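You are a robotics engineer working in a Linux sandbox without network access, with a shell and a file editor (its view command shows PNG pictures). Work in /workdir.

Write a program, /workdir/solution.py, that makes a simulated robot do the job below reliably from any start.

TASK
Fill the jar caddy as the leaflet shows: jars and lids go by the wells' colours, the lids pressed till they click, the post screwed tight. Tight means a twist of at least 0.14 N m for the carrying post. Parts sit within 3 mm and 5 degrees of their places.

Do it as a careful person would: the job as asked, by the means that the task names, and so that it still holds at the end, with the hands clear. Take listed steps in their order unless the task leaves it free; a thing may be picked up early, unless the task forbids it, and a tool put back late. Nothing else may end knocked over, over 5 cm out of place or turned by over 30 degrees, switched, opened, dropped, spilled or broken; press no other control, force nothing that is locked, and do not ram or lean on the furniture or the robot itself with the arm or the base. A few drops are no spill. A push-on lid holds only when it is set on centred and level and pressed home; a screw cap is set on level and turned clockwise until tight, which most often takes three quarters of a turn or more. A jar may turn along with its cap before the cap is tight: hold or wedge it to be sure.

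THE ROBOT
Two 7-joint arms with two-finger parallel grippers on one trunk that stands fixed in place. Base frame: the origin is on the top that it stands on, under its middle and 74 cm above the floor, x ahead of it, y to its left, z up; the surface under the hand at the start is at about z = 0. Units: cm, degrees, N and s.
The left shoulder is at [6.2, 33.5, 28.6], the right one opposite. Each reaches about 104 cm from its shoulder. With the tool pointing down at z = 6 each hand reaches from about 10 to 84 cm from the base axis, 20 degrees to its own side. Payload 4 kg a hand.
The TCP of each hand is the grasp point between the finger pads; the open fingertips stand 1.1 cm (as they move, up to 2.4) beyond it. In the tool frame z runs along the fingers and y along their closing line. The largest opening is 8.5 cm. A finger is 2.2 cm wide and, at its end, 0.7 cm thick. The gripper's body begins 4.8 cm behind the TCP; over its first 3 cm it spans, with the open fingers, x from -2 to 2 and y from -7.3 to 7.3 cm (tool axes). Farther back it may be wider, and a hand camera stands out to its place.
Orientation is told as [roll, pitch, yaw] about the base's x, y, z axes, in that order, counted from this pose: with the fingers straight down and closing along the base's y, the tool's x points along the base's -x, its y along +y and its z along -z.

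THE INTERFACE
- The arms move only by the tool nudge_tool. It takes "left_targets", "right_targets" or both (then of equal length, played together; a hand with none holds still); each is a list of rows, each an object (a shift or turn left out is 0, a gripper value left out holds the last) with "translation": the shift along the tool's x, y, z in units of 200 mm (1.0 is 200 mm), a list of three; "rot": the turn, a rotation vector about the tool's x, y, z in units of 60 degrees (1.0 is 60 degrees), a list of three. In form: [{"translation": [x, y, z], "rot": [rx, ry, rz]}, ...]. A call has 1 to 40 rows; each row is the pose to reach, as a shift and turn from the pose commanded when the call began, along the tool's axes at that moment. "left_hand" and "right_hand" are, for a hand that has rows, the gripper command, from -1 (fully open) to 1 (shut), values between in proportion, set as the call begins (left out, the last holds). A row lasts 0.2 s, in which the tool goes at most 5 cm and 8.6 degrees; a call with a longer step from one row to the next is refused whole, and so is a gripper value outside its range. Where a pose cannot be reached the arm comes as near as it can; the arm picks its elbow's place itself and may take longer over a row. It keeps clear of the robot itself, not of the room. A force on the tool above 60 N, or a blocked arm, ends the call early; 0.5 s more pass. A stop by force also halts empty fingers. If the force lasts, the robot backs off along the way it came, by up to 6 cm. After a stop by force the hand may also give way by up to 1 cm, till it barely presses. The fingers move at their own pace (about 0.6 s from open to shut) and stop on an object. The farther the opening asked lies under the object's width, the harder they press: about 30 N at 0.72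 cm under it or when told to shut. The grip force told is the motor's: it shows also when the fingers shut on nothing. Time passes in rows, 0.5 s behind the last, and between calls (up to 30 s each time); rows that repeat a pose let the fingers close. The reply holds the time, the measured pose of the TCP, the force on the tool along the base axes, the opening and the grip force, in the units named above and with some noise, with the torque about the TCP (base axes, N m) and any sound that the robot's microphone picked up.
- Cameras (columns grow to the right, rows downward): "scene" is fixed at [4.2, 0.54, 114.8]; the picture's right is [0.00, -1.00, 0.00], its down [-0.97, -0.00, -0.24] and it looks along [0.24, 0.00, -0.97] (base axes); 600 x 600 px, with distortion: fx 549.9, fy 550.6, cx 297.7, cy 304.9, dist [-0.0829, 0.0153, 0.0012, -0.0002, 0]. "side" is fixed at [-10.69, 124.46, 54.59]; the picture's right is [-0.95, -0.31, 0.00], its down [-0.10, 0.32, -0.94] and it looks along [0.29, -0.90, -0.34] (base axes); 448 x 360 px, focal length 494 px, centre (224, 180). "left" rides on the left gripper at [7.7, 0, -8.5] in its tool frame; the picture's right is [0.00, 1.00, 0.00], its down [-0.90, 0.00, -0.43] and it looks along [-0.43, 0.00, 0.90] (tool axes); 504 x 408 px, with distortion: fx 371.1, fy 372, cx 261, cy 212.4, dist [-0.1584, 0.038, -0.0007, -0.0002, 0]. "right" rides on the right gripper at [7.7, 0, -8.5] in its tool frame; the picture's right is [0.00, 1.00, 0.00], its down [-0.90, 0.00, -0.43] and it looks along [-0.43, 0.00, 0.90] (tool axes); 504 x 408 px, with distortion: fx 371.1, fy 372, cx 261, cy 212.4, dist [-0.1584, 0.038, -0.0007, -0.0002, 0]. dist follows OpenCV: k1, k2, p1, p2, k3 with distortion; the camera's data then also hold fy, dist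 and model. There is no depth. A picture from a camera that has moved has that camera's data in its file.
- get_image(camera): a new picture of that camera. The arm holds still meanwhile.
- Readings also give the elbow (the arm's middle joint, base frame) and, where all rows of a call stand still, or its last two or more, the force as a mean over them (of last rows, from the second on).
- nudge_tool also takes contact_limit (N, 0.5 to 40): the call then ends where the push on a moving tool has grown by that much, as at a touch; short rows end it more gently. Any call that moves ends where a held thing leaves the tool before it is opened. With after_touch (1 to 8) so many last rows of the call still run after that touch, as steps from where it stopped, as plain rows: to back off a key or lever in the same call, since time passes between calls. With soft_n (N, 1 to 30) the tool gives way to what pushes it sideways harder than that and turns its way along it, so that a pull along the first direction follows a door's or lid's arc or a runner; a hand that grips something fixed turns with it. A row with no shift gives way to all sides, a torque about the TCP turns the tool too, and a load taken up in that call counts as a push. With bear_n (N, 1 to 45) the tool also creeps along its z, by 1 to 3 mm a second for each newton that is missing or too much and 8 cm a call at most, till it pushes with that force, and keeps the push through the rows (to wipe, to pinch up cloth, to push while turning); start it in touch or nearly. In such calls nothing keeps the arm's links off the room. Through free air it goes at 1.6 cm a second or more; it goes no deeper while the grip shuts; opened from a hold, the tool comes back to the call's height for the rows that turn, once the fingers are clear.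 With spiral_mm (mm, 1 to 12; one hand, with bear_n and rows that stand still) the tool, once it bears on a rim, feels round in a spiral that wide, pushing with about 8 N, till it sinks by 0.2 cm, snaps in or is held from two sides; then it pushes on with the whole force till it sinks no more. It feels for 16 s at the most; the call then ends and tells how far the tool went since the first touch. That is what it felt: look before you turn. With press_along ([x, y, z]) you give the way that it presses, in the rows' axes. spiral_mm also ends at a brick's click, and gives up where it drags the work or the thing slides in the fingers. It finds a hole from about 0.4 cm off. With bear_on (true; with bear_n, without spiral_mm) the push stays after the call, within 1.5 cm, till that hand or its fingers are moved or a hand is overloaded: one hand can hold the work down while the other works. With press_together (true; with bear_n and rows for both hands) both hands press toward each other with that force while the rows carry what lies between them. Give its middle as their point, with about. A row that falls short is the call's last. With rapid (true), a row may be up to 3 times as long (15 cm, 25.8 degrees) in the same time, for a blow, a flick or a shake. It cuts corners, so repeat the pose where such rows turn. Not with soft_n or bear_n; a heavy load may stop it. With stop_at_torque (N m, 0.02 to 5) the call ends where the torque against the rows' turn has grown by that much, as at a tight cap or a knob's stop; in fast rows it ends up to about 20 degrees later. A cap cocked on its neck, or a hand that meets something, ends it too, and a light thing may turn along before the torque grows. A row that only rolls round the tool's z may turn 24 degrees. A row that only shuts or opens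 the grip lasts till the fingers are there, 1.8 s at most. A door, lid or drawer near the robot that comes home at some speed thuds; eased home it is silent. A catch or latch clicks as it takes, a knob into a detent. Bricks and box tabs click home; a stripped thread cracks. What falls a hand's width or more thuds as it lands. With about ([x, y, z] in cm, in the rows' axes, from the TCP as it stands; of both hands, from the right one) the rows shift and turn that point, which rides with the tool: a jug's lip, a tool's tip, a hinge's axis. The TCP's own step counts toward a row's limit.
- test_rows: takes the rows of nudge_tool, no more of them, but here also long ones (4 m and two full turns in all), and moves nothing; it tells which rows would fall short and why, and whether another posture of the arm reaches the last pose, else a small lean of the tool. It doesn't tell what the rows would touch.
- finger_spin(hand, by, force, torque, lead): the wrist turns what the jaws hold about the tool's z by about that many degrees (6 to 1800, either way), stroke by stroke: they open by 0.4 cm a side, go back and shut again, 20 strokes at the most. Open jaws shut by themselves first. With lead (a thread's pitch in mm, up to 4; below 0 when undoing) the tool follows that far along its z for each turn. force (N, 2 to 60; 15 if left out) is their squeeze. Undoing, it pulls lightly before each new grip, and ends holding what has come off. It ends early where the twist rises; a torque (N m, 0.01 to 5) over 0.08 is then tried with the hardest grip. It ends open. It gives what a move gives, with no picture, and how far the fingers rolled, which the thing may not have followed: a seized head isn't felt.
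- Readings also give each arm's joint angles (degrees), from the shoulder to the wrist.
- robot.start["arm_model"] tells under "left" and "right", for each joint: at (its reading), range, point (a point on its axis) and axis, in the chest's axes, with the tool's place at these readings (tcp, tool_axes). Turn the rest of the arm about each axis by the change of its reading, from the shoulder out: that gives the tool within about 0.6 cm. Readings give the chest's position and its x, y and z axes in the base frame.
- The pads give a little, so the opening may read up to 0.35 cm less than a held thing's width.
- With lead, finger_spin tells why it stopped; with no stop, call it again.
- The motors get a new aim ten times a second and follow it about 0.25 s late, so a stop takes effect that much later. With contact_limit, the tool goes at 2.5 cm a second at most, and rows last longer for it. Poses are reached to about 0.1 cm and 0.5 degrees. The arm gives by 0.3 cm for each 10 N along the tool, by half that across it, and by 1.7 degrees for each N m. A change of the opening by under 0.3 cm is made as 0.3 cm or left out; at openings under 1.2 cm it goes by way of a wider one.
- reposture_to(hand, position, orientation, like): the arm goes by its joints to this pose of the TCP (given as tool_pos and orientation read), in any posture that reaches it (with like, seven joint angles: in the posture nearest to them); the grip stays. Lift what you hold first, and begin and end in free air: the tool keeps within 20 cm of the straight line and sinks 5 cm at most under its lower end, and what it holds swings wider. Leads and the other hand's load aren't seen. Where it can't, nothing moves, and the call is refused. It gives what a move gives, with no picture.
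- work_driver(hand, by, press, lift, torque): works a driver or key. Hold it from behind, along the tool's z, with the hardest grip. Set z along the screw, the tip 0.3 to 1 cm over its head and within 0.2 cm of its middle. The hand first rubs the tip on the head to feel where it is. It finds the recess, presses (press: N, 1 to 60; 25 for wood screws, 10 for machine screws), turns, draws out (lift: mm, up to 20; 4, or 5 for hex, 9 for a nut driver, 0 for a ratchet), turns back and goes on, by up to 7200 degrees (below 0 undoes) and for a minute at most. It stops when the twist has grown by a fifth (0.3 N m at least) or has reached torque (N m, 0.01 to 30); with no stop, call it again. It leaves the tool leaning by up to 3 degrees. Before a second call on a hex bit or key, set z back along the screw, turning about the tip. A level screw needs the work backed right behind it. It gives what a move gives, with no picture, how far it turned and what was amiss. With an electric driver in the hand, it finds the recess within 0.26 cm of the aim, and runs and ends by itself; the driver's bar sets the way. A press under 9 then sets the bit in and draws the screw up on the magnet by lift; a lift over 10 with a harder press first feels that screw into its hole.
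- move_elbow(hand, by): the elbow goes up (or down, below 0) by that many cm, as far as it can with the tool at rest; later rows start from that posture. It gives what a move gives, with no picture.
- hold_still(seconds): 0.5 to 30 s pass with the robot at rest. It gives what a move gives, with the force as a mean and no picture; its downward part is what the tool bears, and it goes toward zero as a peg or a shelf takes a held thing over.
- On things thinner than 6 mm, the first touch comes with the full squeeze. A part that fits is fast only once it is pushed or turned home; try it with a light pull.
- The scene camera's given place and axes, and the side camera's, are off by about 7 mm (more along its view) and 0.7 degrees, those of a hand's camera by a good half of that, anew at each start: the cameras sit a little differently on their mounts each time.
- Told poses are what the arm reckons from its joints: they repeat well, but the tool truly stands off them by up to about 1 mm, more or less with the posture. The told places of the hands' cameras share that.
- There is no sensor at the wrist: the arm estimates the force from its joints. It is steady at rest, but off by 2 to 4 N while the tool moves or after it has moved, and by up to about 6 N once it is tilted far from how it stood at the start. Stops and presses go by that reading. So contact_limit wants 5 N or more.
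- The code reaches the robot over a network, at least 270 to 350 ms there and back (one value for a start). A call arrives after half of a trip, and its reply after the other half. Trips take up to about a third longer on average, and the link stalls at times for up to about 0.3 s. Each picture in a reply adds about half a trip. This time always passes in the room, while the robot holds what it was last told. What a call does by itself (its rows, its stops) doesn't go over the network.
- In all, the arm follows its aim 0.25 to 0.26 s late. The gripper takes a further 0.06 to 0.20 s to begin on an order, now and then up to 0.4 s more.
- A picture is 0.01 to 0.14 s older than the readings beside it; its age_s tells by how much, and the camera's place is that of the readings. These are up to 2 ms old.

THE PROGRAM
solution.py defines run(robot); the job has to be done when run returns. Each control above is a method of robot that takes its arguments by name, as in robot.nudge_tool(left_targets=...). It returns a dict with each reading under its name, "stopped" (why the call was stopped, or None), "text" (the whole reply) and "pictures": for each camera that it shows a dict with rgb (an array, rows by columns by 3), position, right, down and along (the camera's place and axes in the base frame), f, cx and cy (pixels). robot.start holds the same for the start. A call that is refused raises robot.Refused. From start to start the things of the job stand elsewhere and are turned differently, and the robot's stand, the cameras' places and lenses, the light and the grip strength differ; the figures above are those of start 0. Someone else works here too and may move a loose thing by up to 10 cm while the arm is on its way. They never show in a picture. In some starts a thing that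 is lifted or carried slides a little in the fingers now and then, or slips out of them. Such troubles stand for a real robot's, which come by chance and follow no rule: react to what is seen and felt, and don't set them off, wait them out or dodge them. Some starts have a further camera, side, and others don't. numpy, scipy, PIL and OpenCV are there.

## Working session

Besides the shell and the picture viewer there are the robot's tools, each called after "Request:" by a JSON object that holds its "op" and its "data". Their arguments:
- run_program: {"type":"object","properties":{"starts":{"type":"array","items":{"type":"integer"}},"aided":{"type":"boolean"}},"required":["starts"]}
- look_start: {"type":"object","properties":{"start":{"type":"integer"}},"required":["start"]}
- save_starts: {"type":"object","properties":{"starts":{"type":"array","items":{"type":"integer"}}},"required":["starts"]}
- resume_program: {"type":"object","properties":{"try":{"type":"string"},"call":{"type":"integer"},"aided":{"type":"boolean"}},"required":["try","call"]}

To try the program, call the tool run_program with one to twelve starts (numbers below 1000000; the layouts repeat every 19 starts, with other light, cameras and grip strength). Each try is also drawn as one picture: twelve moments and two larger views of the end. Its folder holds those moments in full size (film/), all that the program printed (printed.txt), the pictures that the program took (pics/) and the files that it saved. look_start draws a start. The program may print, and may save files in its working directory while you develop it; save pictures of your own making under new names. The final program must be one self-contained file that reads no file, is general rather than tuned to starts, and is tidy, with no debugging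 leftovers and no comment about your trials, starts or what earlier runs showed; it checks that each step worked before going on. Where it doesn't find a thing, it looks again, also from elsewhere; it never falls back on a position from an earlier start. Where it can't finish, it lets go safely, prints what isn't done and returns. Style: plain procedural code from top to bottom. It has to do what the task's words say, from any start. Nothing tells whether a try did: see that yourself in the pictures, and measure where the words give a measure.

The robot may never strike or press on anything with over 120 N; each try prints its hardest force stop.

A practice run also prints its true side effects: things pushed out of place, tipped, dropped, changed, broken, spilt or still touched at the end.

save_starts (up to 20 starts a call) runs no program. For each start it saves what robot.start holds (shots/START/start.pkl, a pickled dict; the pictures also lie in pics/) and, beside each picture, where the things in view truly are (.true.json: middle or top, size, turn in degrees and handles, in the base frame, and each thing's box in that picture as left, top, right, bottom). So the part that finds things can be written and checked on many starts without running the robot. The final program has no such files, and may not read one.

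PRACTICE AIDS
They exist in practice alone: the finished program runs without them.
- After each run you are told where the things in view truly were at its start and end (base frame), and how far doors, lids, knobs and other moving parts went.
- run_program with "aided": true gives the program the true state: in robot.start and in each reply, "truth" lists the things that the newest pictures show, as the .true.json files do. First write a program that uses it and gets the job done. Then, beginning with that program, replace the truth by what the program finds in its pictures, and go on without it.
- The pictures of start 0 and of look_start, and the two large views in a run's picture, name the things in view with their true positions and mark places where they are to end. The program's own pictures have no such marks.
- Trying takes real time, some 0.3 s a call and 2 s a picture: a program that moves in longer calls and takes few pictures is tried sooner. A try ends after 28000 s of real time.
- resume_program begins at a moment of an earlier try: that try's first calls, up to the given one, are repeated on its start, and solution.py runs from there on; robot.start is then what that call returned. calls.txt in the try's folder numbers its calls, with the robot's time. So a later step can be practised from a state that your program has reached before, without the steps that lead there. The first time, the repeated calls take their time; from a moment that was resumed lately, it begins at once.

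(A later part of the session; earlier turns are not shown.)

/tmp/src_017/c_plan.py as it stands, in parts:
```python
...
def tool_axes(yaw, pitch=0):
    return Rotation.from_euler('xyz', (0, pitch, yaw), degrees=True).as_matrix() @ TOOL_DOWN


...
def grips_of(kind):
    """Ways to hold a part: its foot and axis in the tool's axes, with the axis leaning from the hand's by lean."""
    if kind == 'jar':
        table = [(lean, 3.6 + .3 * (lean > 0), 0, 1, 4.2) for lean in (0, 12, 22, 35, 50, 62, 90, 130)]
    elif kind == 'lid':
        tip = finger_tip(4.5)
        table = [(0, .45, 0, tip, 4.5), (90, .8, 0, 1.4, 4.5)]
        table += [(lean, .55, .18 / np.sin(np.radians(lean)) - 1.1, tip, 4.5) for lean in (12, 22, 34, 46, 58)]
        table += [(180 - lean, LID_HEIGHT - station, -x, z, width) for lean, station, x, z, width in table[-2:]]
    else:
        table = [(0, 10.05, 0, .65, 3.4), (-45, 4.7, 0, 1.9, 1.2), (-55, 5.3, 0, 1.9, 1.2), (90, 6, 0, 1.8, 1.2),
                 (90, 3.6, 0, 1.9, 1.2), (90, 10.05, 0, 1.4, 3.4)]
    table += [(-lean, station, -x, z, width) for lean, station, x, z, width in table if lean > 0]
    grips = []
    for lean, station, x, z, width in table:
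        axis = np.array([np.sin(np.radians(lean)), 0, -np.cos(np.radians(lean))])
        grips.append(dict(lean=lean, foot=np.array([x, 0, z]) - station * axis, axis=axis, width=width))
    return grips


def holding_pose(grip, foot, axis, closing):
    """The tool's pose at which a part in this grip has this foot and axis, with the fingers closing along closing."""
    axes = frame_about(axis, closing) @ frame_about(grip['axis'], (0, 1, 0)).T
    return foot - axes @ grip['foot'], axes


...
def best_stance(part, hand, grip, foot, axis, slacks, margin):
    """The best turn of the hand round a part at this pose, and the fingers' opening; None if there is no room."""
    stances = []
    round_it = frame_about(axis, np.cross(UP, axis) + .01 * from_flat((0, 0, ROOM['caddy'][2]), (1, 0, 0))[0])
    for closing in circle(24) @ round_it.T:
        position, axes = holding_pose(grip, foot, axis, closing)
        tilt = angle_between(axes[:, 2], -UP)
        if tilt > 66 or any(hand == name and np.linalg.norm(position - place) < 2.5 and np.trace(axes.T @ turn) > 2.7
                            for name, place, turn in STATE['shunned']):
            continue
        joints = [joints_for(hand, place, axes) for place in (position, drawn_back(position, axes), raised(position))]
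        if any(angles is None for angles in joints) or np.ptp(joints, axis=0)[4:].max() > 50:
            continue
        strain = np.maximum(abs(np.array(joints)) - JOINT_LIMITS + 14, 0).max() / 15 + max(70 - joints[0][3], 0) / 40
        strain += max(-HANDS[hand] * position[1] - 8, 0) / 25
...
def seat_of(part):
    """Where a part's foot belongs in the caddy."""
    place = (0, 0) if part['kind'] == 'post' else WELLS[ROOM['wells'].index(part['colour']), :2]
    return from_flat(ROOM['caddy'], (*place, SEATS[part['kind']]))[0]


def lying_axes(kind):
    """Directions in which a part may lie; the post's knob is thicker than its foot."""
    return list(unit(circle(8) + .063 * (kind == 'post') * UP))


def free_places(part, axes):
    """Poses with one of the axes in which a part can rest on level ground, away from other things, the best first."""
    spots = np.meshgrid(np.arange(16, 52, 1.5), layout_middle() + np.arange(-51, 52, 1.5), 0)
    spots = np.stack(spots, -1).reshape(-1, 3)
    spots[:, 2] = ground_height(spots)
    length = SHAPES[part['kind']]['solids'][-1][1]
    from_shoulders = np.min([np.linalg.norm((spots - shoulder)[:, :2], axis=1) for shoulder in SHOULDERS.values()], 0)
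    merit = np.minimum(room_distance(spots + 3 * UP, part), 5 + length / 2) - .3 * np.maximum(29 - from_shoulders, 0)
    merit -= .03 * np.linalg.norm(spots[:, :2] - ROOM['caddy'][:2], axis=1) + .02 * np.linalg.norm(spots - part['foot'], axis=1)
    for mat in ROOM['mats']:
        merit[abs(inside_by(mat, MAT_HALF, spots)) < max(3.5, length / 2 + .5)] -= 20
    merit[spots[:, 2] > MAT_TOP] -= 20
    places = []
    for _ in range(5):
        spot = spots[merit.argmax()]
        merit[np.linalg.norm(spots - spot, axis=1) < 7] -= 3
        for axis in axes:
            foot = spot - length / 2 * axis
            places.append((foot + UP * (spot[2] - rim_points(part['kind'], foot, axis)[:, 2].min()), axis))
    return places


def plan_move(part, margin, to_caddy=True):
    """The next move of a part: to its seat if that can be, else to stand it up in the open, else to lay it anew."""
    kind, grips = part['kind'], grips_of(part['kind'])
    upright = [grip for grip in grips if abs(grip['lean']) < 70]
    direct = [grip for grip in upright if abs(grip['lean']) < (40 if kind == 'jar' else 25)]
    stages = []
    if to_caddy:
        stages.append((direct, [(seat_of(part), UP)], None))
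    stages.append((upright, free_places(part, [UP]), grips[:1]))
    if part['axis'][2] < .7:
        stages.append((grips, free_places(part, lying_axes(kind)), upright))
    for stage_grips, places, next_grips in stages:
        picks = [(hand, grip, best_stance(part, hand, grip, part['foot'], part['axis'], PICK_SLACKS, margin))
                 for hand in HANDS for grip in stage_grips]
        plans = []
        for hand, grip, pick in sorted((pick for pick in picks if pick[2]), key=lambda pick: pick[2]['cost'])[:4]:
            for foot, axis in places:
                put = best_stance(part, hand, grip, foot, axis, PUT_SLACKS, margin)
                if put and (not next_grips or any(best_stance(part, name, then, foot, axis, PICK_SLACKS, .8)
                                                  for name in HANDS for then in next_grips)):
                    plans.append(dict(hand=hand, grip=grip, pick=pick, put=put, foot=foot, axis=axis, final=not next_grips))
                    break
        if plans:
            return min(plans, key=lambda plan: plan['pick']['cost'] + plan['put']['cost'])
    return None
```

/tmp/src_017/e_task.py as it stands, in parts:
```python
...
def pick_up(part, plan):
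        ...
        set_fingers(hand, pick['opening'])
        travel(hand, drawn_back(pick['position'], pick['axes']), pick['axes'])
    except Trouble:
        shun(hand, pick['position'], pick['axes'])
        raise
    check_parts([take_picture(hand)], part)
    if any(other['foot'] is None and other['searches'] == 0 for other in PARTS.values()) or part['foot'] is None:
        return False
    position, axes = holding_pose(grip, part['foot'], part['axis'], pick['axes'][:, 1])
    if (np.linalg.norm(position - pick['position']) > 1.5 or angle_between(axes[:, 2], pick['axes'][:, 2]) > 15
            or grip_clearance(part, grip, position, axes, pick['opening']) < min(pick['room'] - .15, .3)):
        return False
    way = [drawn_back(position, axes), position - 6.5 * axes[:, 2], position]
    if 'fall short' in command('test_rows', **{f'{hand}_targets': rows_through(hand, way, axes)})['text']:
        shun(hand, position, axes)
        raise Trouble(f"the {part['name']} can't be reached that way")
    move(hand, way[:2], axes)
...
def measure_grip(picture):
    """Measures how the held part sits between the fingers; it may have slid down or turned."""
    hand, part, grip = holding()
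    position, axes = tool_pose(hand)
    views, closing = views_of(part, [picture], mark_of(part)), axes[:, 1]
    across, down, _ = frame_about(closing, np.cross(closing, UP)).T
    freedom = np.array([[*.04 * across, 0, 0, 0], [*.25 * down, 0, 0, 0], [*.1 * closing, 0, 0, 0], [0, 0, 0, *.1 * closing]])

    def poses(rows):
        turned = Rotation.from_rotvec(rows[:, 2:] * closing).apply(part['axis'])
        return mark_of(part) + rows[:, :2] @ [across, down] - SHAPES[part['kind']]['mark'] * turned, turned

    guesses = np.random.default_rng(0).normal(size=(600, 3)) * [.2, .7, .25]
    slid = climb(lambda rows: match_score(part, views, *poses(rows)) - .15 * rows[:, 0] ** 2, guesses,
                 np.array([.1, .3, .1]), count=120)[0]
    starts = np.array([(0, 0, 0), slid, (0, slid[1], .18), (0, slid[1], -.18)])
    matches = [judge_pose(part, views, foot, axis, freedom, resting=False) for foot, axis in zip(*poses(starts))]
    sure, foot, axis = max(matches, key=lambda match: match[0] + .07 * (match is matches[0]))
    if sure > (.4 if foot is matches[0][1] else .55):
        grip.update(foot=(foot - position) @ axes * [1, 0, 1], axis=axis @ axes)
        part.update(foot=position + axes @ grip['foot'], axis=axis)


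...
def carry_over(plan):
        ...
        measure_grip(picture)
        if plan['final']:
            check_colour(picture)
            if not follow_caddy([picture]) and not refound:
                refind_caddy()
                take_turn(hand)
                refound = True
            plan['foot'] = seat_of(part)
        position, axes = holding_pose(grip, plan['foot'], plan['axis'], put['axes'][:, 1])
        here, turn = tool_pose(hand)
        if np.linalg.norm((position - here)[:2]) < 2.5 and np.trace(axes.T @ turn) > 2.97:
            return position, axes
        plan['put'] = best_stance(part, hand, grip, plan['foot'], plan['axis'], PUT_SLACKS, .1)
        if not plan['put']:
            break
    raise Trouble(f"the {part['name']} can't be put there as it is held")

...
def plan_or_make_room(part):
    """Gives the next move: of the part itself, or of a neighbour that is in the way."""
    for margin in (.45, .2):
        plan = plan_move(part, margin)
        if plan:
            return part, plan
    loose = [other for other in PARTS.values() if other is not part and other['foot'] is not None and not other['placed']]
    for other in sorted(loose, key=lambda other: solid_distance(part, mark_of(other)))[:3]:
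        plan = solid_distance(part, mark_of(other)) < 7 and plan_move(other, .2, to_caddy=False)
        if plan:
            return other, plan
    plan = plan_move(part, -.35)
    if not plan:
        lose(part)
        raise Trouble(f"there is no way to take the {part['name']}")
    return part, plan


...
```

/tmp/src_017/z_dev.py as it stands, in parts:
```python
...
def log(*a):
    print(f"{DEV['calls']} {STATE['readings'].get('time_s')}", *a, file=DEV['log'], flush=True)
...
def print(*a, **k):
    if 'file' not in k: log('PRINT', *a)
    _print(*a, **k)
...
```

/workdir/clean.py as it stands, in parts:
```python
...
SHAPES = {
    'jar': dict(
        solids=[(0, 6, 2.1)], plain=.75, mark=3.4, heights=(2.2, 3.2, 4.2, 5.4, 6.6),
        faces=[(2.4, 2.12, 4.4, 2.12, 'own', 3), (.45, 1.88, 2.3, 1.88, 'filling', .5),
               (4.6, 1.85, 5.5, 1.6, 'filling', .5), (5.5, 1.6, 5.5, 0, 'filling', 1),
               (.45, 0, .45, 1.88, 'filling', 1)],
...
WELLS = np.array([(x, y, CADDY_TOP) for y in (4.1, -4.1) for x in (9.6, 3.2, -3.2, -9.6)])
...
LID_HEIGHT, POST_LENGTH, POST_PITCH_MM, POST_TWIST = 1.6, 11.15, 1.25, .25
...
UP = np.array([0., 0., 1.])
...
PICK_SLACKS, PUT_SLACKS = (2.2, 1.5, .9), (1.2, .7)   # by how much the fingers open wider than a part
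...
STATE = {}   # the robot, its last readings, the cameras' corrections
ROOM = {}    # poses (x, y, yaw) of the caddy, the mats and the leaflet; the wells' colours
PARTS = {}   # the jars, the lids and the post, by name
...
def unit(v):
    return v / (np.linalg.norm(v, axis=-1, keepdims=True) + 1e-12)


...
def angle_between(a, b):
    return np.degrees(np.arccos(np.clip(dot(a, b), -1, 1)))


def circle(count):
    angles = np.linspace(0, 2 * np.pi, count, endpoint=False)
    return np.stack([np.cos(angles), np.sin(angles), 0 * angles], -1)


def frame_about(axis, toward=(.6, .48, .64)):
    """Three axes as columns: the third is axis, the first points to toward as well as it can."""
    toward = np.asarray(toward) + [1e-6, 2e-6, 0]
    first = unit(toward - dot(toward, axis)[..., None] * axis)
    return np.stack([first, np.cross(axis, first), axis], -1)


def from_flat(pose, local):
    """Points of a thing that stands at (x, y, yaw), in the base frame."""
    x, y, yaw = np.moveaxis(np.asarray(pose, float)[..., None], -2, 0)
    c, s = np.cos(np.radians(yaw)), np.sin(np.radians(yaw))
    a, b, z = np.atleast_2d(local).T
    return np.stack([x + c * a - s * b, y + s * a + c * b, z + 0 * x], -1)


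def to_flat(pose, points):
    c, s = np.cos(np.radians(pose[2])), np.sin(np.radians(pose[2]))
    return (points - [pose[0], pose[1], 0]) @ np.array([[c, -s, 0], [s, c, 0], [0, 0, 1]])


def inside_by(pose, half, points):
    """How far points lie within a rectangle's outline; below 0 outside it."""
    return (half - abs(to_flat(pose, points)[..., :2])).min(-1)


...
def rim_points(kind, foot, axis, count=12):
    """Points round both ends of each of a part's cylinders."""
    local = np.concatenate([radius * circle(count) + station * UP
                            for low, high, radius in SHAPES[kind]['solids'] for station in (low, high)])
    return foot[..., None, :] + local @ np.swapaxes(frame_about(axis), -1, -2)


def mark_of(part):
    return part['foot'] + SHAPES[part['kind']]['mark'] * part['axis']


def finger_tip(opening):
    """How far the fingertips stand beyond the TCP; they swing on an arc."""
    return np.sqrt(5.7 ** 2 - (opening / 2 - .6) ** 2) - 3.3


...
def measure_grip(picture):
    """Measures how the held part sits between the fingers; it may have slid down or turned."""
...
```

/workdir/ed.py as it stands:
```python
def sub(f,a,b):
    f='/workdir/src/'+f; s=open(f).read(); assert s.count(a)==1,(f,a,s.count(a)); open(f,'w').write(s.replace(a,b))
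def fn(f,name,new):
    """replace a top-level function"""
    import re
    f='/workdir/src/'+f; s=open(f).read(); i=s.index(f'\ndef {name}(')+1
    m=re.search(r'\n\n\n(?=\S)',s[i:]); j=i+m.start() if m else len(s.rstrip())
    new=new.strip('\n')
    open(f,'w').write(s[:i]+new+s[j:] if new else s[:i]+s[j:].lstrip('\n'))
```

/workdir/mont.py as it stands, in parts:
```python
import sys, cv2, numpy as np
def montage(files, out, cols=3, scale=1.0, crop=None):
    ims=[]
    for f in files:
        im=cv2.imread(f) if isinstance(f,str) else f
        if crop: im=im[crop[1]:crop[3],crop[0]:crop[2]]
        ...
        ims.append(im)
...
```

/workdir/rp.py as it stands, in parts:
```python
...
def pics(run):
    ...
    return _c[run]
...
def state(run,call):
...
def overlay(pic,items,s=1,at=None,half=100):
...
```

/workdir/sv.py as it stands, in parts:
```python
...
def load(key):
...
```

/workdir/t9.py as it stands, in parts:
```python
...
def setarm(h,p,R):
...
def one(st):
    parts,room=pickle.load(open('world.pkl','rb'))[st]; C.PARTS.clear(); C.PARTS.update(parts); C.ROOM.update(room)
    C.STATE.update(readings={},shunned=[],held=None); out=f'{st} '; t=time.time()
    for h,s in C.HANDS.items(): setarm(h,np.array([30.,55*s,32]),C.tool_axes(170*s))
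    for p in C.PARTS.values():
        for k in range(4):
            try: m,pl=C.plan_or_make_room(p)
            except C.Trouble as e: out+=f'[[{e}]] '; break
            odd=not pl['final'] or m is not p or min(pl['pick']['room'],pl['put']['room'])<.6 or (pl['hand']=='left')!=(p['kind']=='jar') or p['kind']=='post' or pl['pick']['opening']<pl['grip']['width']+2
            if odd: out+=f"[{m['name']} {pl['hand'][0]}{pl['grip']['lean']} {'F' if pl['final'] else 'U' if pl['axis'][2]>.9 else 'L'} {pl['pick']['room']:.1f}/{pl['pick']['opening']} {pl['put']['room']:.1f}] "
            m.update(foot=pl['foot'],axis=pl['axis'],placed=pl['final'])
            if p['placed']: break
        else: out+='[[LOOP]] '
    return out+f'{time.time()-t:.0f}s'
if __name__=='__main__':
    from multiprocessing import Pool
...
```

```bash
cd /workdir; cat > /tmp/e1.py <<'E'
import sys; sys.path.insert(0,'/workdir')
from ed import *
sub('c_plan.py',"""        table = [(lean, 3.6 + .3 * (lean > 0), 0, 1, 4.2) for lean in (0, 12, 22, 35, 50, 62, 90, 130)]
""","""        table = [(lean, 3.6 + .3 * (0 < lean < 140), 0, 1, 4.2) for lean in (0, 12, 22, 35, 50, 62, 90, 130, 155, 180)]
""")
sub('c_plan.py',"""        table = [(0, .45, 0, tip, 4.5), (90, .8, 0, 1.4, 4.5)]
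        table += [(lean, .55, .18 / np.sin(np.radians(lean)) - 1.1, tip, 4.5) for lean in (12, 22, 34, 46, 58)]
        table += [(180 - lean, LID_HEIGHT - station, -x, z, width) for lean, station, x, z, width in table[-2:]]
""","""        table = [(0, .45, 0, tip, 4.5)]
        table += [(lean, .55, .18 / np.sin(np.radians(lean)) - 1.1, tip, 4.5) for lean in (12, 22, 34, 46, 58)]
        table += [(180 - lean, LID_HEIGHT - station, -x, z, width) for lean, station, x, z, width in table]
        table += [(90, .8, 0, 1.4, 4.5)]
""")
sub('c_plan.py',"in table if lean > 0]","in table if 0 < lean < 180]")
sub('c_plan.py',"""    for _ in range(5):
        spot = spots[merit.argmax()]
        merit[np.linalg.norm(spots - spot, axis=1) < 7] -= 3
        for axis in axes:
            foot = spot - length / 2 * axis
            places.append((foot + UP * (spot[2] - rim_points(part['kind'], foot, axis)[:, 2].min()), axis))
    return places
""","""    for _ in range(8):
        spot = spots[merit.argmax()]
        merit[np.linalg.norm(spots - spot, axis=1) < 8] -= 3
        for axis in axes:
            foot = spot - length / 2 * axis
            places.append((foot + UP * (spot[2] - rim_points(part['kind'], foot, axis)[:, 2].min()), axis))
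    return places
""")
fn('c_plan.py','plan_move','''
def plan_move(part, foot, axis, stage, margin):
    """The best move of a part from a pose, or None. Stage 0 takes it to its seat; stages 1, 2 and 3 put it in the
    open, standing, lying and upside down, at a place from which a move of the stage before can go on."""
    kind = part['kind']
    grips = [grip for grip in grips_of(kind) if abs(grip['lean']) <= (35 if kind == 'jar' else 25, 70, 180, 180)[stage]]
    places = free_places(part, ([UP], lying_axes(kind), [-UP])[stage - 1]) if stage else [(seat_of(part), UP)]
    places = [place for place in places if not stage or np.linalg.norm(place[0] - foot) > 3 or place[1] @ axis < .9]
    picks = [(hand, grip, best_stance(part, hand, grip, foot, axis, PICK_SLACKS, margin))
             for hand in HANDS for grip in grips]
    leads_on = cache(lambda k: not stage or plan_move(part, *places[k], stage - 1, .6))
    plans = []
    for hand, grip, pick in sorted((pick for pick in picks if pick[2]), key=lambda pick: pick[2]['cost']):
        for k, place in enumerate(places):
            put = best_stance(part, hand, grip, *place, PUT_SLACKS, margin)
            if put and leads_on(k):
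                plans.append(dict(hand=hand, grip=grip, pick=pick, put=put, foot=place[0], axis=place[1], final=not stage))
                break
        if len(plans) > 3:
            break
    return min(plans, key=lambda plan: plan['pick']['cost'] + plan['put']['cost'], default=None)


def next_move(part, margin, first_stage=0):
    plans = (plan_move(part, part['foot'], part['axis'], stage, margin) for stage in range(first_stage, 4))
    return next(filter(None, plans), None)
''')
sub('e_task.py',"plan = plan_move(part, margin)","plan = next_move(part, margin)")
sub('e_task.py',"plan_move(other, .2, to_caddy=False)","next_move(other, .2, first_stage=1)")
sub('e_task.py',"plan_move(part, -.35)","next_move(part, -.35)")
E
python /tmp/e1.py; python build.py
cat > x2.py <<'E'
"""random resting poses after a fall, then the planner"""
from t9 import *
def heightmap(skip,c,half=16,step=.1):
    g=np.arange(-half,half,step); X=np.stack(np.meshgrid(c[0]+g,c[1]+g,0,indexing='ij'),-1)[:,:,0]
    P=X.reshape(-1,3); H=np.zeros(len(P))
    for m in C.ROOM['mats']: H[C.inside_by(m,C.MAT_HALF,P)>0]=.8
    over=C.inside_by(C.ROOM['caddy'],C.CADDY_HALF,P)>0; H[over]=3.1
    L=C.to_flat(C.ROOM['caddy'],P); H[np.linalg.norm(L[:,None,:2]-C.WELLS[:,:2],axis=-1).min(1)<2.2]=1.3; H[np.hypot(L[:,0],L[:,1])<.45]=4.5
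    L=C.to_flat(C.ROOM['leaflet'],P); H=np.maximum(H,np.where(abs(L[:,1])<21,L[:,0]*1.732,0))
    for p in C.PARTS.values():
        if p is not skip and np.linalg.norm(p['foot'][:2]-c[:2])<half+10:
            S=surface(p['kind'],.08)@C.frame_about(p['axis']).T+p['foot']; I=np.round((S[:,:2]-c[:2]+half)/step).astype(int); ok=((I>=0)&(I<len(g))).all(1)
            np.maximum.at(H,I[ok,0]*len(g)+I[ok,1],S[ok,2])
    H=H.reshape(len(g),-1)
    return lambda Q: H[np.clip(np.round((Q[...,0]-c[0]+half)/step).astype(int),0,len(g)-1),np.clip(np.round((Q[...,1]-c[1]+half)/step).astype(int),0,len(g)-1)]
@C.cache
def surface(kind,step):
    S=[]
    for a,b,r in C.SHAPES[kind]['solids']:
        r-=.04
        for z in np.linspace(a,b,int((b-a)/step)+2): S.append(r*C.circle(int(6.3*r/step)+3)+z*C.UP)
        for q in np.arange(0,r,step):
            for z in (a,b): S.append(q*C.circle(int(6.3*q/step)+3)+z*C.UP)
    return np.vstack(S)
def rest(p,xy,axis,rng):
    H=heightmap(p,xy); com={'jar':2.8,'lid':.9,'post':5.5}[p['kind']]; S=surface(p['kind'],.4)-com*C.UP
    def z(xy,ax):
        Q=S@np.swapaxes(C.frame_about(ax),1,2); Q[...,:2]+=xy[:,None]; return (H(Q)-Q[...,2]).max(1)
    best=z(xy[None],axis[None])[0]; still=0
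    for it in range(400):
        s=rng.choice([.03,.08,.2]); X=xy+rng.normal(size=(24,2))*s; A=C.unit(axis+rng.normal(size=(24,3))*s/2.5); Z=z(X,A); k=Z.argmin()
        if Z[k]<best-1e-3: best,xy,axis,still=Z[k],X[k],A[k],0
        else: still+=1
        if still>25: break
    return np.r_[xy,best]-com*axis,axis
def setup(seed):
    rng=np.random.default_rng(seed); W=pickle.load(open('world.pkl','rb')); st=sorted(W)[seed%19]
    parts,room=W[st]; C.PARTS.clear(); C.PARTS.update(parts); C.ROOM.update(room)
    C.STATE.update(readings={},shunned=[],held=None)
    for h,s in C.HANDS.items(): setarm(h,np.array([30.,55*s,32]),C.tool_axes(170*s))
    P=list(C.PARTS.values()); n=min(rng.integers(0,18),16)
    for p in P[:n]: p.update(foot=C.seat_of(p),axis=C.UP,placed=True)
    p=P[n]; t=rng.uniform(0,1); xy=(p['foot']*(1-t)+C.seat_of(p)*t)[:2]+rng.normal(size=2)*4
    ax=C.unit(C.UP+rng.normal(size=3)*rng.choice([.3,3]))
    p['foot'],p['axis']=rest(p,xy,ax,rng)
    return st,p
def one(seed):
    st,p=setup(seed); t=time.time(); L=C.to_flat(C.ROOM['caddy'],C.mark_of(p))
    out=f"{seed} st{st} {p['name']} L{L.round(1)} tilt {C.angle_between(p['axis'],C.UP):.0f} leaf {C.to_flat(C.ROOM['leaflet'],C.mark_of(p))[0]:.1f}:"; bad=False
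    for k in range(7):
        try: m,pl=C.plan_or_make_room(p)
        except C.Trouble as e: out+=' [[NO WAY]]'; bad=True; break
        out+=f" {m['name'] if m is not p else ''}{pl['hand'][0]}{pl['grip']['lean']}{'F' if pl['final'] else 'U' if pl['axis'][2]>.9 else 'L' if pl['axis'][2]>-.9 else 'D'}({pl['pick']['room']:.1f})"
        m.update(foot=pl['foot'],axis=pl['axis'],placed=pl['final'])
        if p['placed']: break
    else: out+=' [[LOOP]]'; bad=True
    return out+f' {time.time()-t:.0f}s'
if __name__=='__main__':
    from multiprocessing import Pool
    a=sys.argv[1:]; seeds=range(*map(int,a[0].split(':'))) if ':' in a[0] else map(int,a)
    for o in Pool(2).imap(one,seeds): print(o,flush=True)
E
export OMP_NUM_THREADS=1 OPENBLAS_NUM_THREADS=1; time timeout 570 python x2.py 0:160 > /tmp/x2.txt; wc -l /tmp/x2.txt; grep "\[\[" /tmp/x2.txt; grep -c "(-" /tmp/x2.txt;  awk '{print $NF}' /tmp/x2.txt | sort -n | tail -5
```

```text
119 /tmp/x2.txt
27 st28 red jar L[15.6 -7.6  2.1] tilt 90 leaf -13.8: black jarl0U(1.1) [[NO WAY]] 8s
32 st34 purple lid L[-0.9 -0.   5. ] tilt 33 leaf -13.5: [[NO WAY]] 40s
41 st23 teal lid L[-1.1 -1.2  5.4] tilt 90 leaf -16.2: [[NO WAY]] 6s
59 st22 black lid L[-0.7 -6.8  5.4] tilt 90 leaf -9.9: [[NO WAY]] 14s
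97 st22 green jar L[15.5 -2.2  2.1] tilt 90 leaf -12.2: black jarl0U(1.5) [[NO WAY]] 7s
105 st31 blue jar L[-15.7   1.1   2.1] tilt 90 leaf -1.9: [[NO WAY]] 4s
108 st34 red jar L[ -2.9 -11.1   2.1] tilt 90 leaf -2.3: [[NO WAY]] 5s
109 st35 yellow lid L[-15.5  -2.8   2.6] tilt 90 leaf -13.8: black lidr-12U(1.1) purple lidr-12U(1.1) purple lidr-12U(1.1) purple lidr-12U(1.1) purple lidr-12U(1.1) purple lidr-12U(1.1) purple lidr-12U(1.1) [[LOOP]] 32s
115 st21 teal lid L[-5.9  0.   5.4] tilt 90 leaf -16.2: [[NO WAY]] 11s
118 st24 purple jar L[ 6.8 10.4  2.1] tilt 90 leaf -28.5: [[NO WAY]] 8s
6
52s
52s
54s
55s
57s
real	9m30.013s
user	0m0.475s
sys	0m0.178s
```

```bash
cd /workdir; cat > /tmp/e2.py <<'E'
import sys; sys.path.insert(0,'/workdir')
from ed import *
sub('c_plan.py',"""        grips.append(dict(lean=lean, foot=np.array([x, 0, z]) - station * axis, axis=axis, width=width))
    return grips
""","""        grips.append(dict(lean=lean, foot=np.array([x, 0, z]) - station * axis, axis=axis, width=width))
    if kind != 'post':   # by its two ends
        length = SHAPES[kind]['solids'][0][1]
        grips += [dict(lean=90, foot=np.array([0, -side * length / 2, finger_tip(length) + beyond]),
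                       axis=np.array([0., side, 0]), width=length) for side in (-1, 1) for beyond in (-.5, .7)]
    return grips
""")
fn('c_plan.py','holding_pose','''
def holding_pose(grip, foot, axis, like):
    """The tool's pose at which a part in this grip has this foot and axis, with the tool's axes nearest to like."""
    frame = frame_about(grip['axis'], (0, 1, 0))
    axes = frame_about(axis, like @ frame[:, 0]) @ frame.T
    return foot - axes @ grip['foot'], axes
''')
sub('c_plan.py',"""    round_it = frame_about(axis, np.cross(UP, axis) + .01 * from_flat((0, 0, ROOM['caddy'][2]), (1, 0, 0))[0])
    for closing in circle(24) @ round_it.T:
        position, axes = holding_pose(grip, foot, axis, closing)
        tilt""","""    round_it = frame_about(axis, np.cross(UP, axis) + .01 * from_flat((0, 0, ROOM['caddy'][2]), (1, 0, 0))[0])
    for axes in frame_about(np.tile(axis, (24, 1)), circle(24) @ round_it.T) @ frame_about(grip['axis'], (0, 1, 0)).T:
        position, tilt""")
sub('c_plan.py',"position, tilt = angle_between(axes[:, 2], -UP)","position, tilt = foot - axes @ grip['foot'], angle_between(axes[:, 2], -UP)")
sub('e_task.py',"part['axis'], pick['axes'][:, 1])","part['axis'], pick['axes'])")
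sub('e_task.py',"plan['axis'], put['axes'][:, 1])","plan['axis'], put['axes'])")
sub('e_task.py',"""        grip.update(foot=(foot - position) @ axes * [1, 0, 1], axis=axis @ axes)
""","""        grip.update(foot=grip['foot'] + (foot - part['foot']) @ axes * [1, 0, 1], axis=axis @ axes)
""")
E
python /tmp/e2.py; python build.py; export OMP_NUM_THREADS=1 OPENBLAS_NUM_THREADS=1; python x2.py 27 32 41 59 97 105 108 109 115 118; sort -k1,1n /tmp/x2.txt | awk '$NF+0>25' | cut -c1-200; cat > x3.py <<'E'
from x2 import *
import cProfile,pstats
pr=cProfile.Profile(); pr.enable(); print(one(int(sys.argv[1]))); pr.disable(); pstats.Stats(pr).sort_stats('cumtime').print_stats(16)
E
python x3.py 3 | cut -c1-150
```

```text
27 st28 red jar L[15.6 -7.6  2.1] tilt 90 leaf -13.8: l90L(1.3) r62U(0.9) l0F(4.6) 6s
32 st34 purple lid L[-0.9 -0.   5. ] tilt 33 leaf -13.5: [[NO WAY]] 43s
41 st23 teal lid L[-1.1 -1.2  5.4] tilt 90 leaf -16.2: [[NO WAY]] 10s
59 st22 black lid L[-0.7 -6.8  5.4] tilt 90 leaf -9.9: [[NO WAY]] 17s
97 st22 green jar L[15.5 -2.2  2.1] tilt 90 leaf -12.2: l90L(1.2) l-50U(1.4) l0F(2.4) 6s
105 st31 blue jar L[-15.7   1.1   2.1] tilt 90 leaf -1.9: l90L(0.9) l62U(1.4) l-12F(7.4) 3s
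108 st34 red jar L[ -2.9 -11.1   2.1] tilt 90 leaf -2.3: r90L(0.5) l-50U(1.4) r-12F(3.1) 6s
109 st35 yellow lid L[-15.5  -2.8   2.6] tilt 90 leaf -13.8: r90L(1.0) r58U(1.4) l0F(1.3) 5s
115 st21 teal lid L[-5.9  0.   5.4] tilt 90 leaf -16.2: r90L(0.7) r58U(2.0) l0F(1.3) 7s
118 st24 purple jar L[ 6.8 10.4  2.1] tilt 90 leaf -28.5: l90L(1.1) l62U(1.5) l-12F(4.2) 5s
8 st28 orange lid L[6.5 0.5 3.9] tilt 0 leaf -20.4: r-12F(0.1) 50s
32 st34 purple lid L[-0.9 -0.   5. ] tilt 33 leaf -13.5: [[NO WAY]] 40s
33 st35 purple lid L[-5.7 -0.1  3.9] tilt 0 leaf -17.4: r0F(0.2) 26s
44 st26 orange lid L[-23.6   1.4   1.6] tilt 0 leaf -16.6: r0F(0.2) 36s
50 st33 black lid L[-5.6  0.   3.9] tilt 0 leaf -19.0: l0F(-0.1) 52s
82 st26 orange lid L[-15.7  -3.2   1.3] tilt 166 leaf -12.3: black lidr-12U(0.7) r-134L(0.6) r-46U(1.7) r-12F(1.1) 57s
88 st33 yellow lid L[-6.8  0.1  3.9] tilt 0 leaf -19.3: r0F(0.1) 47s
90 st35 teal lid L[-6.6 -0.5  3.9] tilt 0 leaf -16.9: r-12F(0.2) 45s
95 st20 red lid L[ 6.2 -0.7  3.9] tilt 0 leaf -13.5: l-12F(-0.2) 40s
96 st21 black lid L[-13.6   9.7   0.8] tilt 180 leaf -25.8: l180D(0.4) l146L(1.1) l58U(1.2) l-12F(1.1) 46s
98 st23 black jar L[ 6.4 -0.7  6.5] tilt 0 leaf -18.5: l0F(0.1) 54s
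100 st25 blue lid L[-6.5 -0.5  3.9] tilt 0 leaf -12.8: r-12F(-0.1) 55s
104 st30 orange lid L[-6.2 -0.4  3.9] tilt 0 leaf -17.0: l-12F(-0.3) 52s
109 st35 yellow lid L[-15.5  -2.8   2.6] tilt 90 leaf -13.8: black lidr-12U(1.1) purple lidr-12U(1.1) purple lidr-12U(1.1) purple lidr-12U(1.1) purple lidr-12U(1.1) purple lidr-12U(1.1) purple lidr-12
3 st23 black lid L[-20.    3.8   1.6] tilt 0 leaf -16.5: r0F(1.3) 1s
         132578 function calls (132565 primitive calls) in 0.761 seconds

   Ordered by: cumulative time
   List reduced from 273 to 16 due to restriction <16>

   ncalls  tottime  percall  cumtime  percall filename:lineno(function)
        1    0.000    0.000    0.761    0.761 /workdir/x2.py:47(one)
        1    0.000    0.000    0.628    0.628 /workdir/clean.py:1532(plan_or_make_room)
        1    0.000    0.000    0.628    0.628 /workdir/clean.py:1087(next_move)
        3    0.000    0.000    0.628    0.209 {built-in method builtins.next}
        2    0.000    0.000    0.628    0.314 /workdir/clean.py:1088(<genexpr>)
        1    0.001    0.001    0.628    0.628 /workdir/clean.py:1065(plan_move)
       14    0.008    0.001    0.627    0.045 /workdir/clean.py:998(best_stance)
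       41    0.008    0.000    0.517    0.013 /workdir/clean.py:990(grip_clearance)
       66    0.013    0.000    0.511    0.008 /workdir/clean.py:888(room_distance)
     7740    0.267    0.000    0.267    0.000 {method 'reduce' of 'numpy.ufunc' objects}
      542    0.115    0.000    0.257    0.000 /workdir/clean.py:799(solid_distance)
        1    0.001    0.001    0.132    0.132 /workdir/x2.py:36(setup)
        1    0.001    0.001    0.128    0.128 /workdir/x2.py:25(rest)
      546    0.063    0.000    0.116    0.000 /workdir/clean.py:882(rod_distance)
        1    0.019    0.019    0.100    0.100 /workdir/x2.py:3(heightmap)
      993    0.007    0.000    0.097    0.000 /workdir/clean.py:98(dot)
```

```bash
cd /workdir; cat > x4.py <<'E'
from x2 import *
for seed in map(int,sys.argv[1:]):
    st,p=setup(seed); print(seed,p['name'],C.to_flat(C.ROOM['caddy'],C.mark_of(p)),C.to_flat((0,0,C.ROOM['caddy'][2]),p['axis']))
    r=[(round(s['room'],2),h,g['lean'],g['width'],s['opening']) for h in C.HANDS for g in C.grips_of(p['kind']) for s in [C.best_stance(p,h,g,p['foot'],p['axis'],(.9,),-1.5)] if s]
    print('  ',[tuple(map(str,a)) for a in sorted(r)[::-1][:5]])
E
export OMP_NUM_THREADS=1 OPENBLAS_NUM_THREADS=1; python x4.py 32 41 59; (timeout 3000 python x2.py 120:420 > /tmp/x2b.txt &) ; sleep 1
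```

```text
32 purple lid [-0.928 -0.01   5.01 ] [-0.544  0.031  0.838]
   [('-0.45', 'right', '0', '4.5', '5.4'), ('-0.45', 'right', '-22', '4.5', '5.4'), ('-0.48', 'right', '12', '4.5', '5.4'), ('-0.48', 'right', '-12', '4.5', '5.4'), ('-0.53', 'right', '90', '1.6', '2.5')]
41 teal lid [-1.117 -1.175  5.353] [ 0.437  0.899 -0.   ]
   [('-0.63', 'right', '90', '1.6', '2.5'), ('-0.63', 'right', '90', '1.6', '2.5'), ('-0.63', 'left', '90', '1.6', '2.5'), ('-0.63', 'left', '90', '1.6', '2.5'), ('-0.7', 'right', '-122', '4.5', '5.4')]
59 black lid [-0.695 -6.822  5.353] [-0.865  0.501 -0.   ]
   [('-0.63', 'right', '90', '1.6', '2.5'), ('-0.63', 'right', '90', '1.6', '2.5'), ('-0.63', 'left', '90', '1.6', '2.5'), ('-0.69', 'left', '58', '4.5', '5.4'), ('-0.69', 'left', '-58', '4.5', '5.4')]
```

```bash
cd /workdir; cat w8.py; python - <<'E'
import glob,re,numpy as np
for f in sorted(glob.glob('runs/01[56]*/log.txt')):
    L=open(f).read().split('\n'); plan=''
    for i,l in enumerate(L):
        if 'PLAN' in l: plan=' '.join(l.split()[3:8])
        m=re.search(r'held z (\S+) \[(.*?)\] (\S+) w',l)
        if m:
            d=np.array(m[2].split(),float)
            e=re.search(r'err \[(.*?)\] tilt (\d+)/(\d+)',l); bad=e and (abs(np.array(e[1].split(),float)).max()>.3 or abs(int(e[2])-int(e[3]))>4)
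            if abs(d).max()>.3 or float(m[3])>3.5 or bad: print(f[5:-8],plan,'|',l[:120],'|',[x.split()[3] for x in L[i+1:i+4] if 'feel' in x])
E
```

```text
from rp import *
def mg(pic,p):
    f,a,g=p['foot'],p['axis'],dict(C.STATE['held']['grip'])
    pos,ax=C.tool_pose(pic['hand']); C.STATE['held']['grip'].update(foot=(f-pos)@ax,axis=a@ax)
    C.measure_grip(pic); r=(1,p['foot'],p['axis']); p.update(foot=f,axis=a); return r
VAR=(0,); PERT=((0,0),(.4,0),(.9,0),(.3,12),(.5,25))
def one(run):
    out=[]
    for c,d in list(pics(run).items()):
        if not d['held'] or d['held']['hand']!=d['hand'] or d['held']['part']['kind']=='post': continue
        if run=='015_start1' and c>350 or run=='015_start2' and c>280: continue
        pic,d=state(run,c); p=C.STATE['held']['part']; t=d['truth'].get(tname(p))
        if not t: continue
        x,y,z=d['pose'][1].T; V=C.views_of(p,[pic],C.mark_of(p)); f0,a0=p['foot'],p['axis']; E=[]
        for dz,an in PERT:
            R=C.Rotation.from_rotvec(np.radians(an)*y*(1 if c%4 else -1)); piv=f0+C.SHAPES[p['kind']]['mark']*a0
            p['foot']=piv+R.apply(f0-piv)+dz*C.UP; p['axis']=R.apply(a0); row=[]
            for v in VAR:
                s,f,a=mg(pic,p); row.append([*(terr(d,p,f,a)@d['pose'][1]),abs(C.angle_between(a,C.UP)-t['tilt']),s])
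            E.append(row)
        out.append((p['kind'],np.array(E)))
    return out
if __name__=='__main__':
    from multiprocessing import Pool
    R=sum(Pool(2).map(one,[f'015_start{k}' for k in range(1,7)],1),[])
    for kind in ('jar','lid'):
        A=np.array([r[1] for r in R if r[0]==kind]); print(kind,len(A))
        for i,pe in enumerate(PERT):
            for k,v in enumerate(VAR): print(pe,v,'mean',A[:,i,k].mean(0)[[0,2,3,4]],'p90',np.percentile(abs(A[:,i,k]),90,axis=0)[[0,2,3]],'max',abs(A[:,i,k]).max(0)[[0,2,3]])
016_start20 black lid right 0 final | 394 928.3   held z 12.4 [-0.15  0.    0.15] 8.5 w 4.48 err [-0.07 -0.07 -0.07] tilt 9/0 | ['0.02', '0.05']
016_start20 purple lid right 0 final | 434 1023.9   held z 12.4 [-0.03  0.   -0.37] 1.1 w 4.48 err [0.11 0.08 0.41] tilt 1/17 | ['2.06']
016_start20 purple lid right 0 final | 440 1030.8   held z 12.4 [-0.45  0.    0.41] 19.5 w 4.48 err [-0.06 -0.03 -0.05] tilt 20/17 | []
016_start20 purple lid right 0 final | 443 1035.5   held z 12.5 [ 0.07  0.   -0.05] 0.3 w 4.48 err [-0.04 -0.02  0.02] tilt 0/5 | ['1.21']
016_start21 orange jar left -12 final | 165 461.6   held z 13.2 [ 0.12 -0.    0.49] 0.1 w 4.12 err [-0.05 -0.19  0.02] tilt 0/0 | ['0.10']
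016_start21 blue jar left -22 final | 197 537.6   held z 13.0 [-0.06  0.   -0.08] 0.3 w 4.12 err [-0.01 -0.37  0.01] tilt 0/1 | ['0.12']
016_start21 yellow lid right 0 final | 287 759.5   held z 12.4 [-0.    0.    0.21] 1.8 w 4.56 err [-0.1  -0.05 -0.11] tilt 2/7 | ['0.19', '0.10']
016_start21 black lid right -122 to | 466 1159.0   held z 9.3 [0.09 0.   0.05] 0.6 w 4.56 err [-0.31  0.3  -0.12] tilt 91/93 | ['-0.07']
016_start26 black lid right 0 final | 411 953.2   held z 12.9 [-0.16  0.    0.22] 9.4 w 4.51 err [-0.   -0.07 -0.22] tilt 9/1 | ['-0.06', '0.10']
016_start26 post right -90 to [ | 483 1122.3   held z 7.6 [-0.01 -0.    0.26] 6.6 w 1.21  | ['-0.34', '0.07']
016_start30 orange lid right 12 final | 805 1844.5   held z 12.6 [-0.45 -0.    0.14] 22.5 w 4.47  | []
016_start4 black jar left 0 final | 230 623.9   held z 14.4 [ 0.64 -0.    0.86] 9.6 w 4.2 err [-0.01  0.11  0.05] tilt 10/10 | ['0.10']
016_start6 orange jar left 50 to | 187 534.3   held z 12.8 [ 0.37  0.   -0.26] 0.8 w 4.17 err [0.02 0.02 0.39] tilt 1/0 | ['0.43']
016_start6 teal lid right 0 final | 349 904.8   held z 12.5 [-0.4   0.    0.35] 7.4 w 4.52 err [-0.12  0.02 -0.29] tilt 7/0 | ['-0.32']
016_start6 teal lid right 0 final | 355 915.3   held z 12.4 [-0.    0.   -0.34] 1.7 w 4.52 err [ 0.01  0.02 -0.27] tilt 6/1 | ['-0.14', '0.13']
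```

```bash
cd /workdir; sed -n '/^420 /,/^470 /p' runs/016_start20/log.txt | cut -c1-170 | head -40; grep -n "^43[0-9] \|^44[0-9] \|^45[0-9] " runs/016_start20/log.txt | cut -c1-170; grep "^3[6-9][0-9] " runs/016_start21/log.txt | cut -c1-170; cat > x5.py <<'E'
from rp import *
ims=[]
for a in sys.argv[1:]:
    run,c=a.split(':'); run=run if '_' in run else '016_start'+run; c=min(k for k in pics(run) if k>=int(c)); pic,d=state(run,c); p=C.STATE['held']['part']
    f,ax=p['foot'].copy(),p['axis'].copy(); C.measure_grip(pic)
    ims.append(cv2.resize(np.uint8(pic['rgb'][:,:,::-1])[130:330,161:361],None,fx=2,fy=2,interpolation=cv2.INTER_CUBIC))
    cv2.putText(ims[-1],a,(3,16),0,.6,(0,255,255),2)
    ims.append(overlay(pic,[(p,f,ax),(p,p['foot'],p['axis'])],2)[260:660,322:722])
montage(ims,'v/a.png',4,.9)
E
python x5.py 20:394 20:434 26:411 30:805 6:349 21:369
```

```text
159:431 1018.9   carry from [ 44.92 -10.27   3.47]
160:434 1023.9   held z 12.4 [-0.03  0.   -0.37] 1.1 w 4.48 err [0.11 0.08 0.41] tilt 1/17
161:434 1023.9   caddy 0.82 [0.11 0.31 0.73]
162:436 1027.5   feel 2.06 True [1.6, -0.6, 0.9]
163:437 1028.7   carry from [44.26 -3.74 13.68]
164:440 1030.8   held z 12.4 [-0.45  0.    0.41] 19.5 w 4.48 err [-0.06 -0.03 -0.05] tilt 20/17
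165:440 1030.8   caddy 0.85 [0.02 0.02 0.04]
166:440 1030.8   carry from [43.99 -4.   12.45]
167:443 1035.5   held z 12.5 [ 0.07  0.   -0.05] 0.3 w 4.48 err [-0.04 -0.02  0.02] tilt 0/5
168:443 1035.5   caddy 0.87 [-0.08 -0.    0.05]
169:445 1039.7   feel 1.21 True [0.4, 0.5, 1.9]
170:446 1043.8    nudge_tool {'bear_n': 10, 'spiral_mm': 4} None stopped in row 3 (right hand): it sank and bears again, or is held from two sides; the commanded pose is 
171:450 1052.2   feel 0.04 True [-0.9, -0.3, 1.7]
172:451 1054.7    nudge_tool {'bear_n': 45} snap None [44.3, -3.7, 10.22] [-10.4, -7.6, 45.2]  
362 934.8   track orange lid 0.84 [ 0.17 -0.05  0.  ] 
366 943.0   carry from [32.67 -8.2   3.54]
369 947.0   held z 12.6 [0. 0. 0.] 0.0 w 4.52 
369 947.0   caddy 0.87 [-0.03  0.06 -0.16]
371 950.4   feel 2.87 True [-1.5, 0.1, 0.8]
372 951.6   carry from [32.25 -2.37 15.06]
375 954.0   held z 12.6 [0. 0. 0.] 0.0 w 4.52 
375 954.0   caddy 0.87 [-0.02 -0.01 -0.02]
377 957.4   feel 2.76 True [-1.7, 0.2, 0.4]
378 958.6   carry from [32.25 -2.42 14.82]
381 961.0   held z 12.5 [0. 0. 0.] 0.0 w 4.52 
381 961.0   caddy 0.87 [-0.    0.01 -0.  ]
383 964.6   feel 2.28 True [-0.8, 0.6, -1.1]
384 965.8 PRINT the orange lid didn't go in
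384 965.8   carry from [32.27 -2.32 14.31]
387 968.8   held z 8.4 [0. 0. 0.] 0.0 w 4.52 
389 973.0   feel 1.31 True [-1.1, 0.0, 1.3]
391 976.9 PLAN orange lid right 0 final from [22.03  4.45  0.  ] [0. 0. 1.] room 1.4/6.7 1.4
394 981.2   track orange lid 0.81 [-0.18 -1.92  0.  ] 
394 981.2 PLAN orange lid right 0 final from [21.86  2.53  0.  ] [0. 0. 1.] room 1.4/6.7 1.4
397 985.5   track orange lid 0.83 [ 0.01 -0.01  0.  ] 
```

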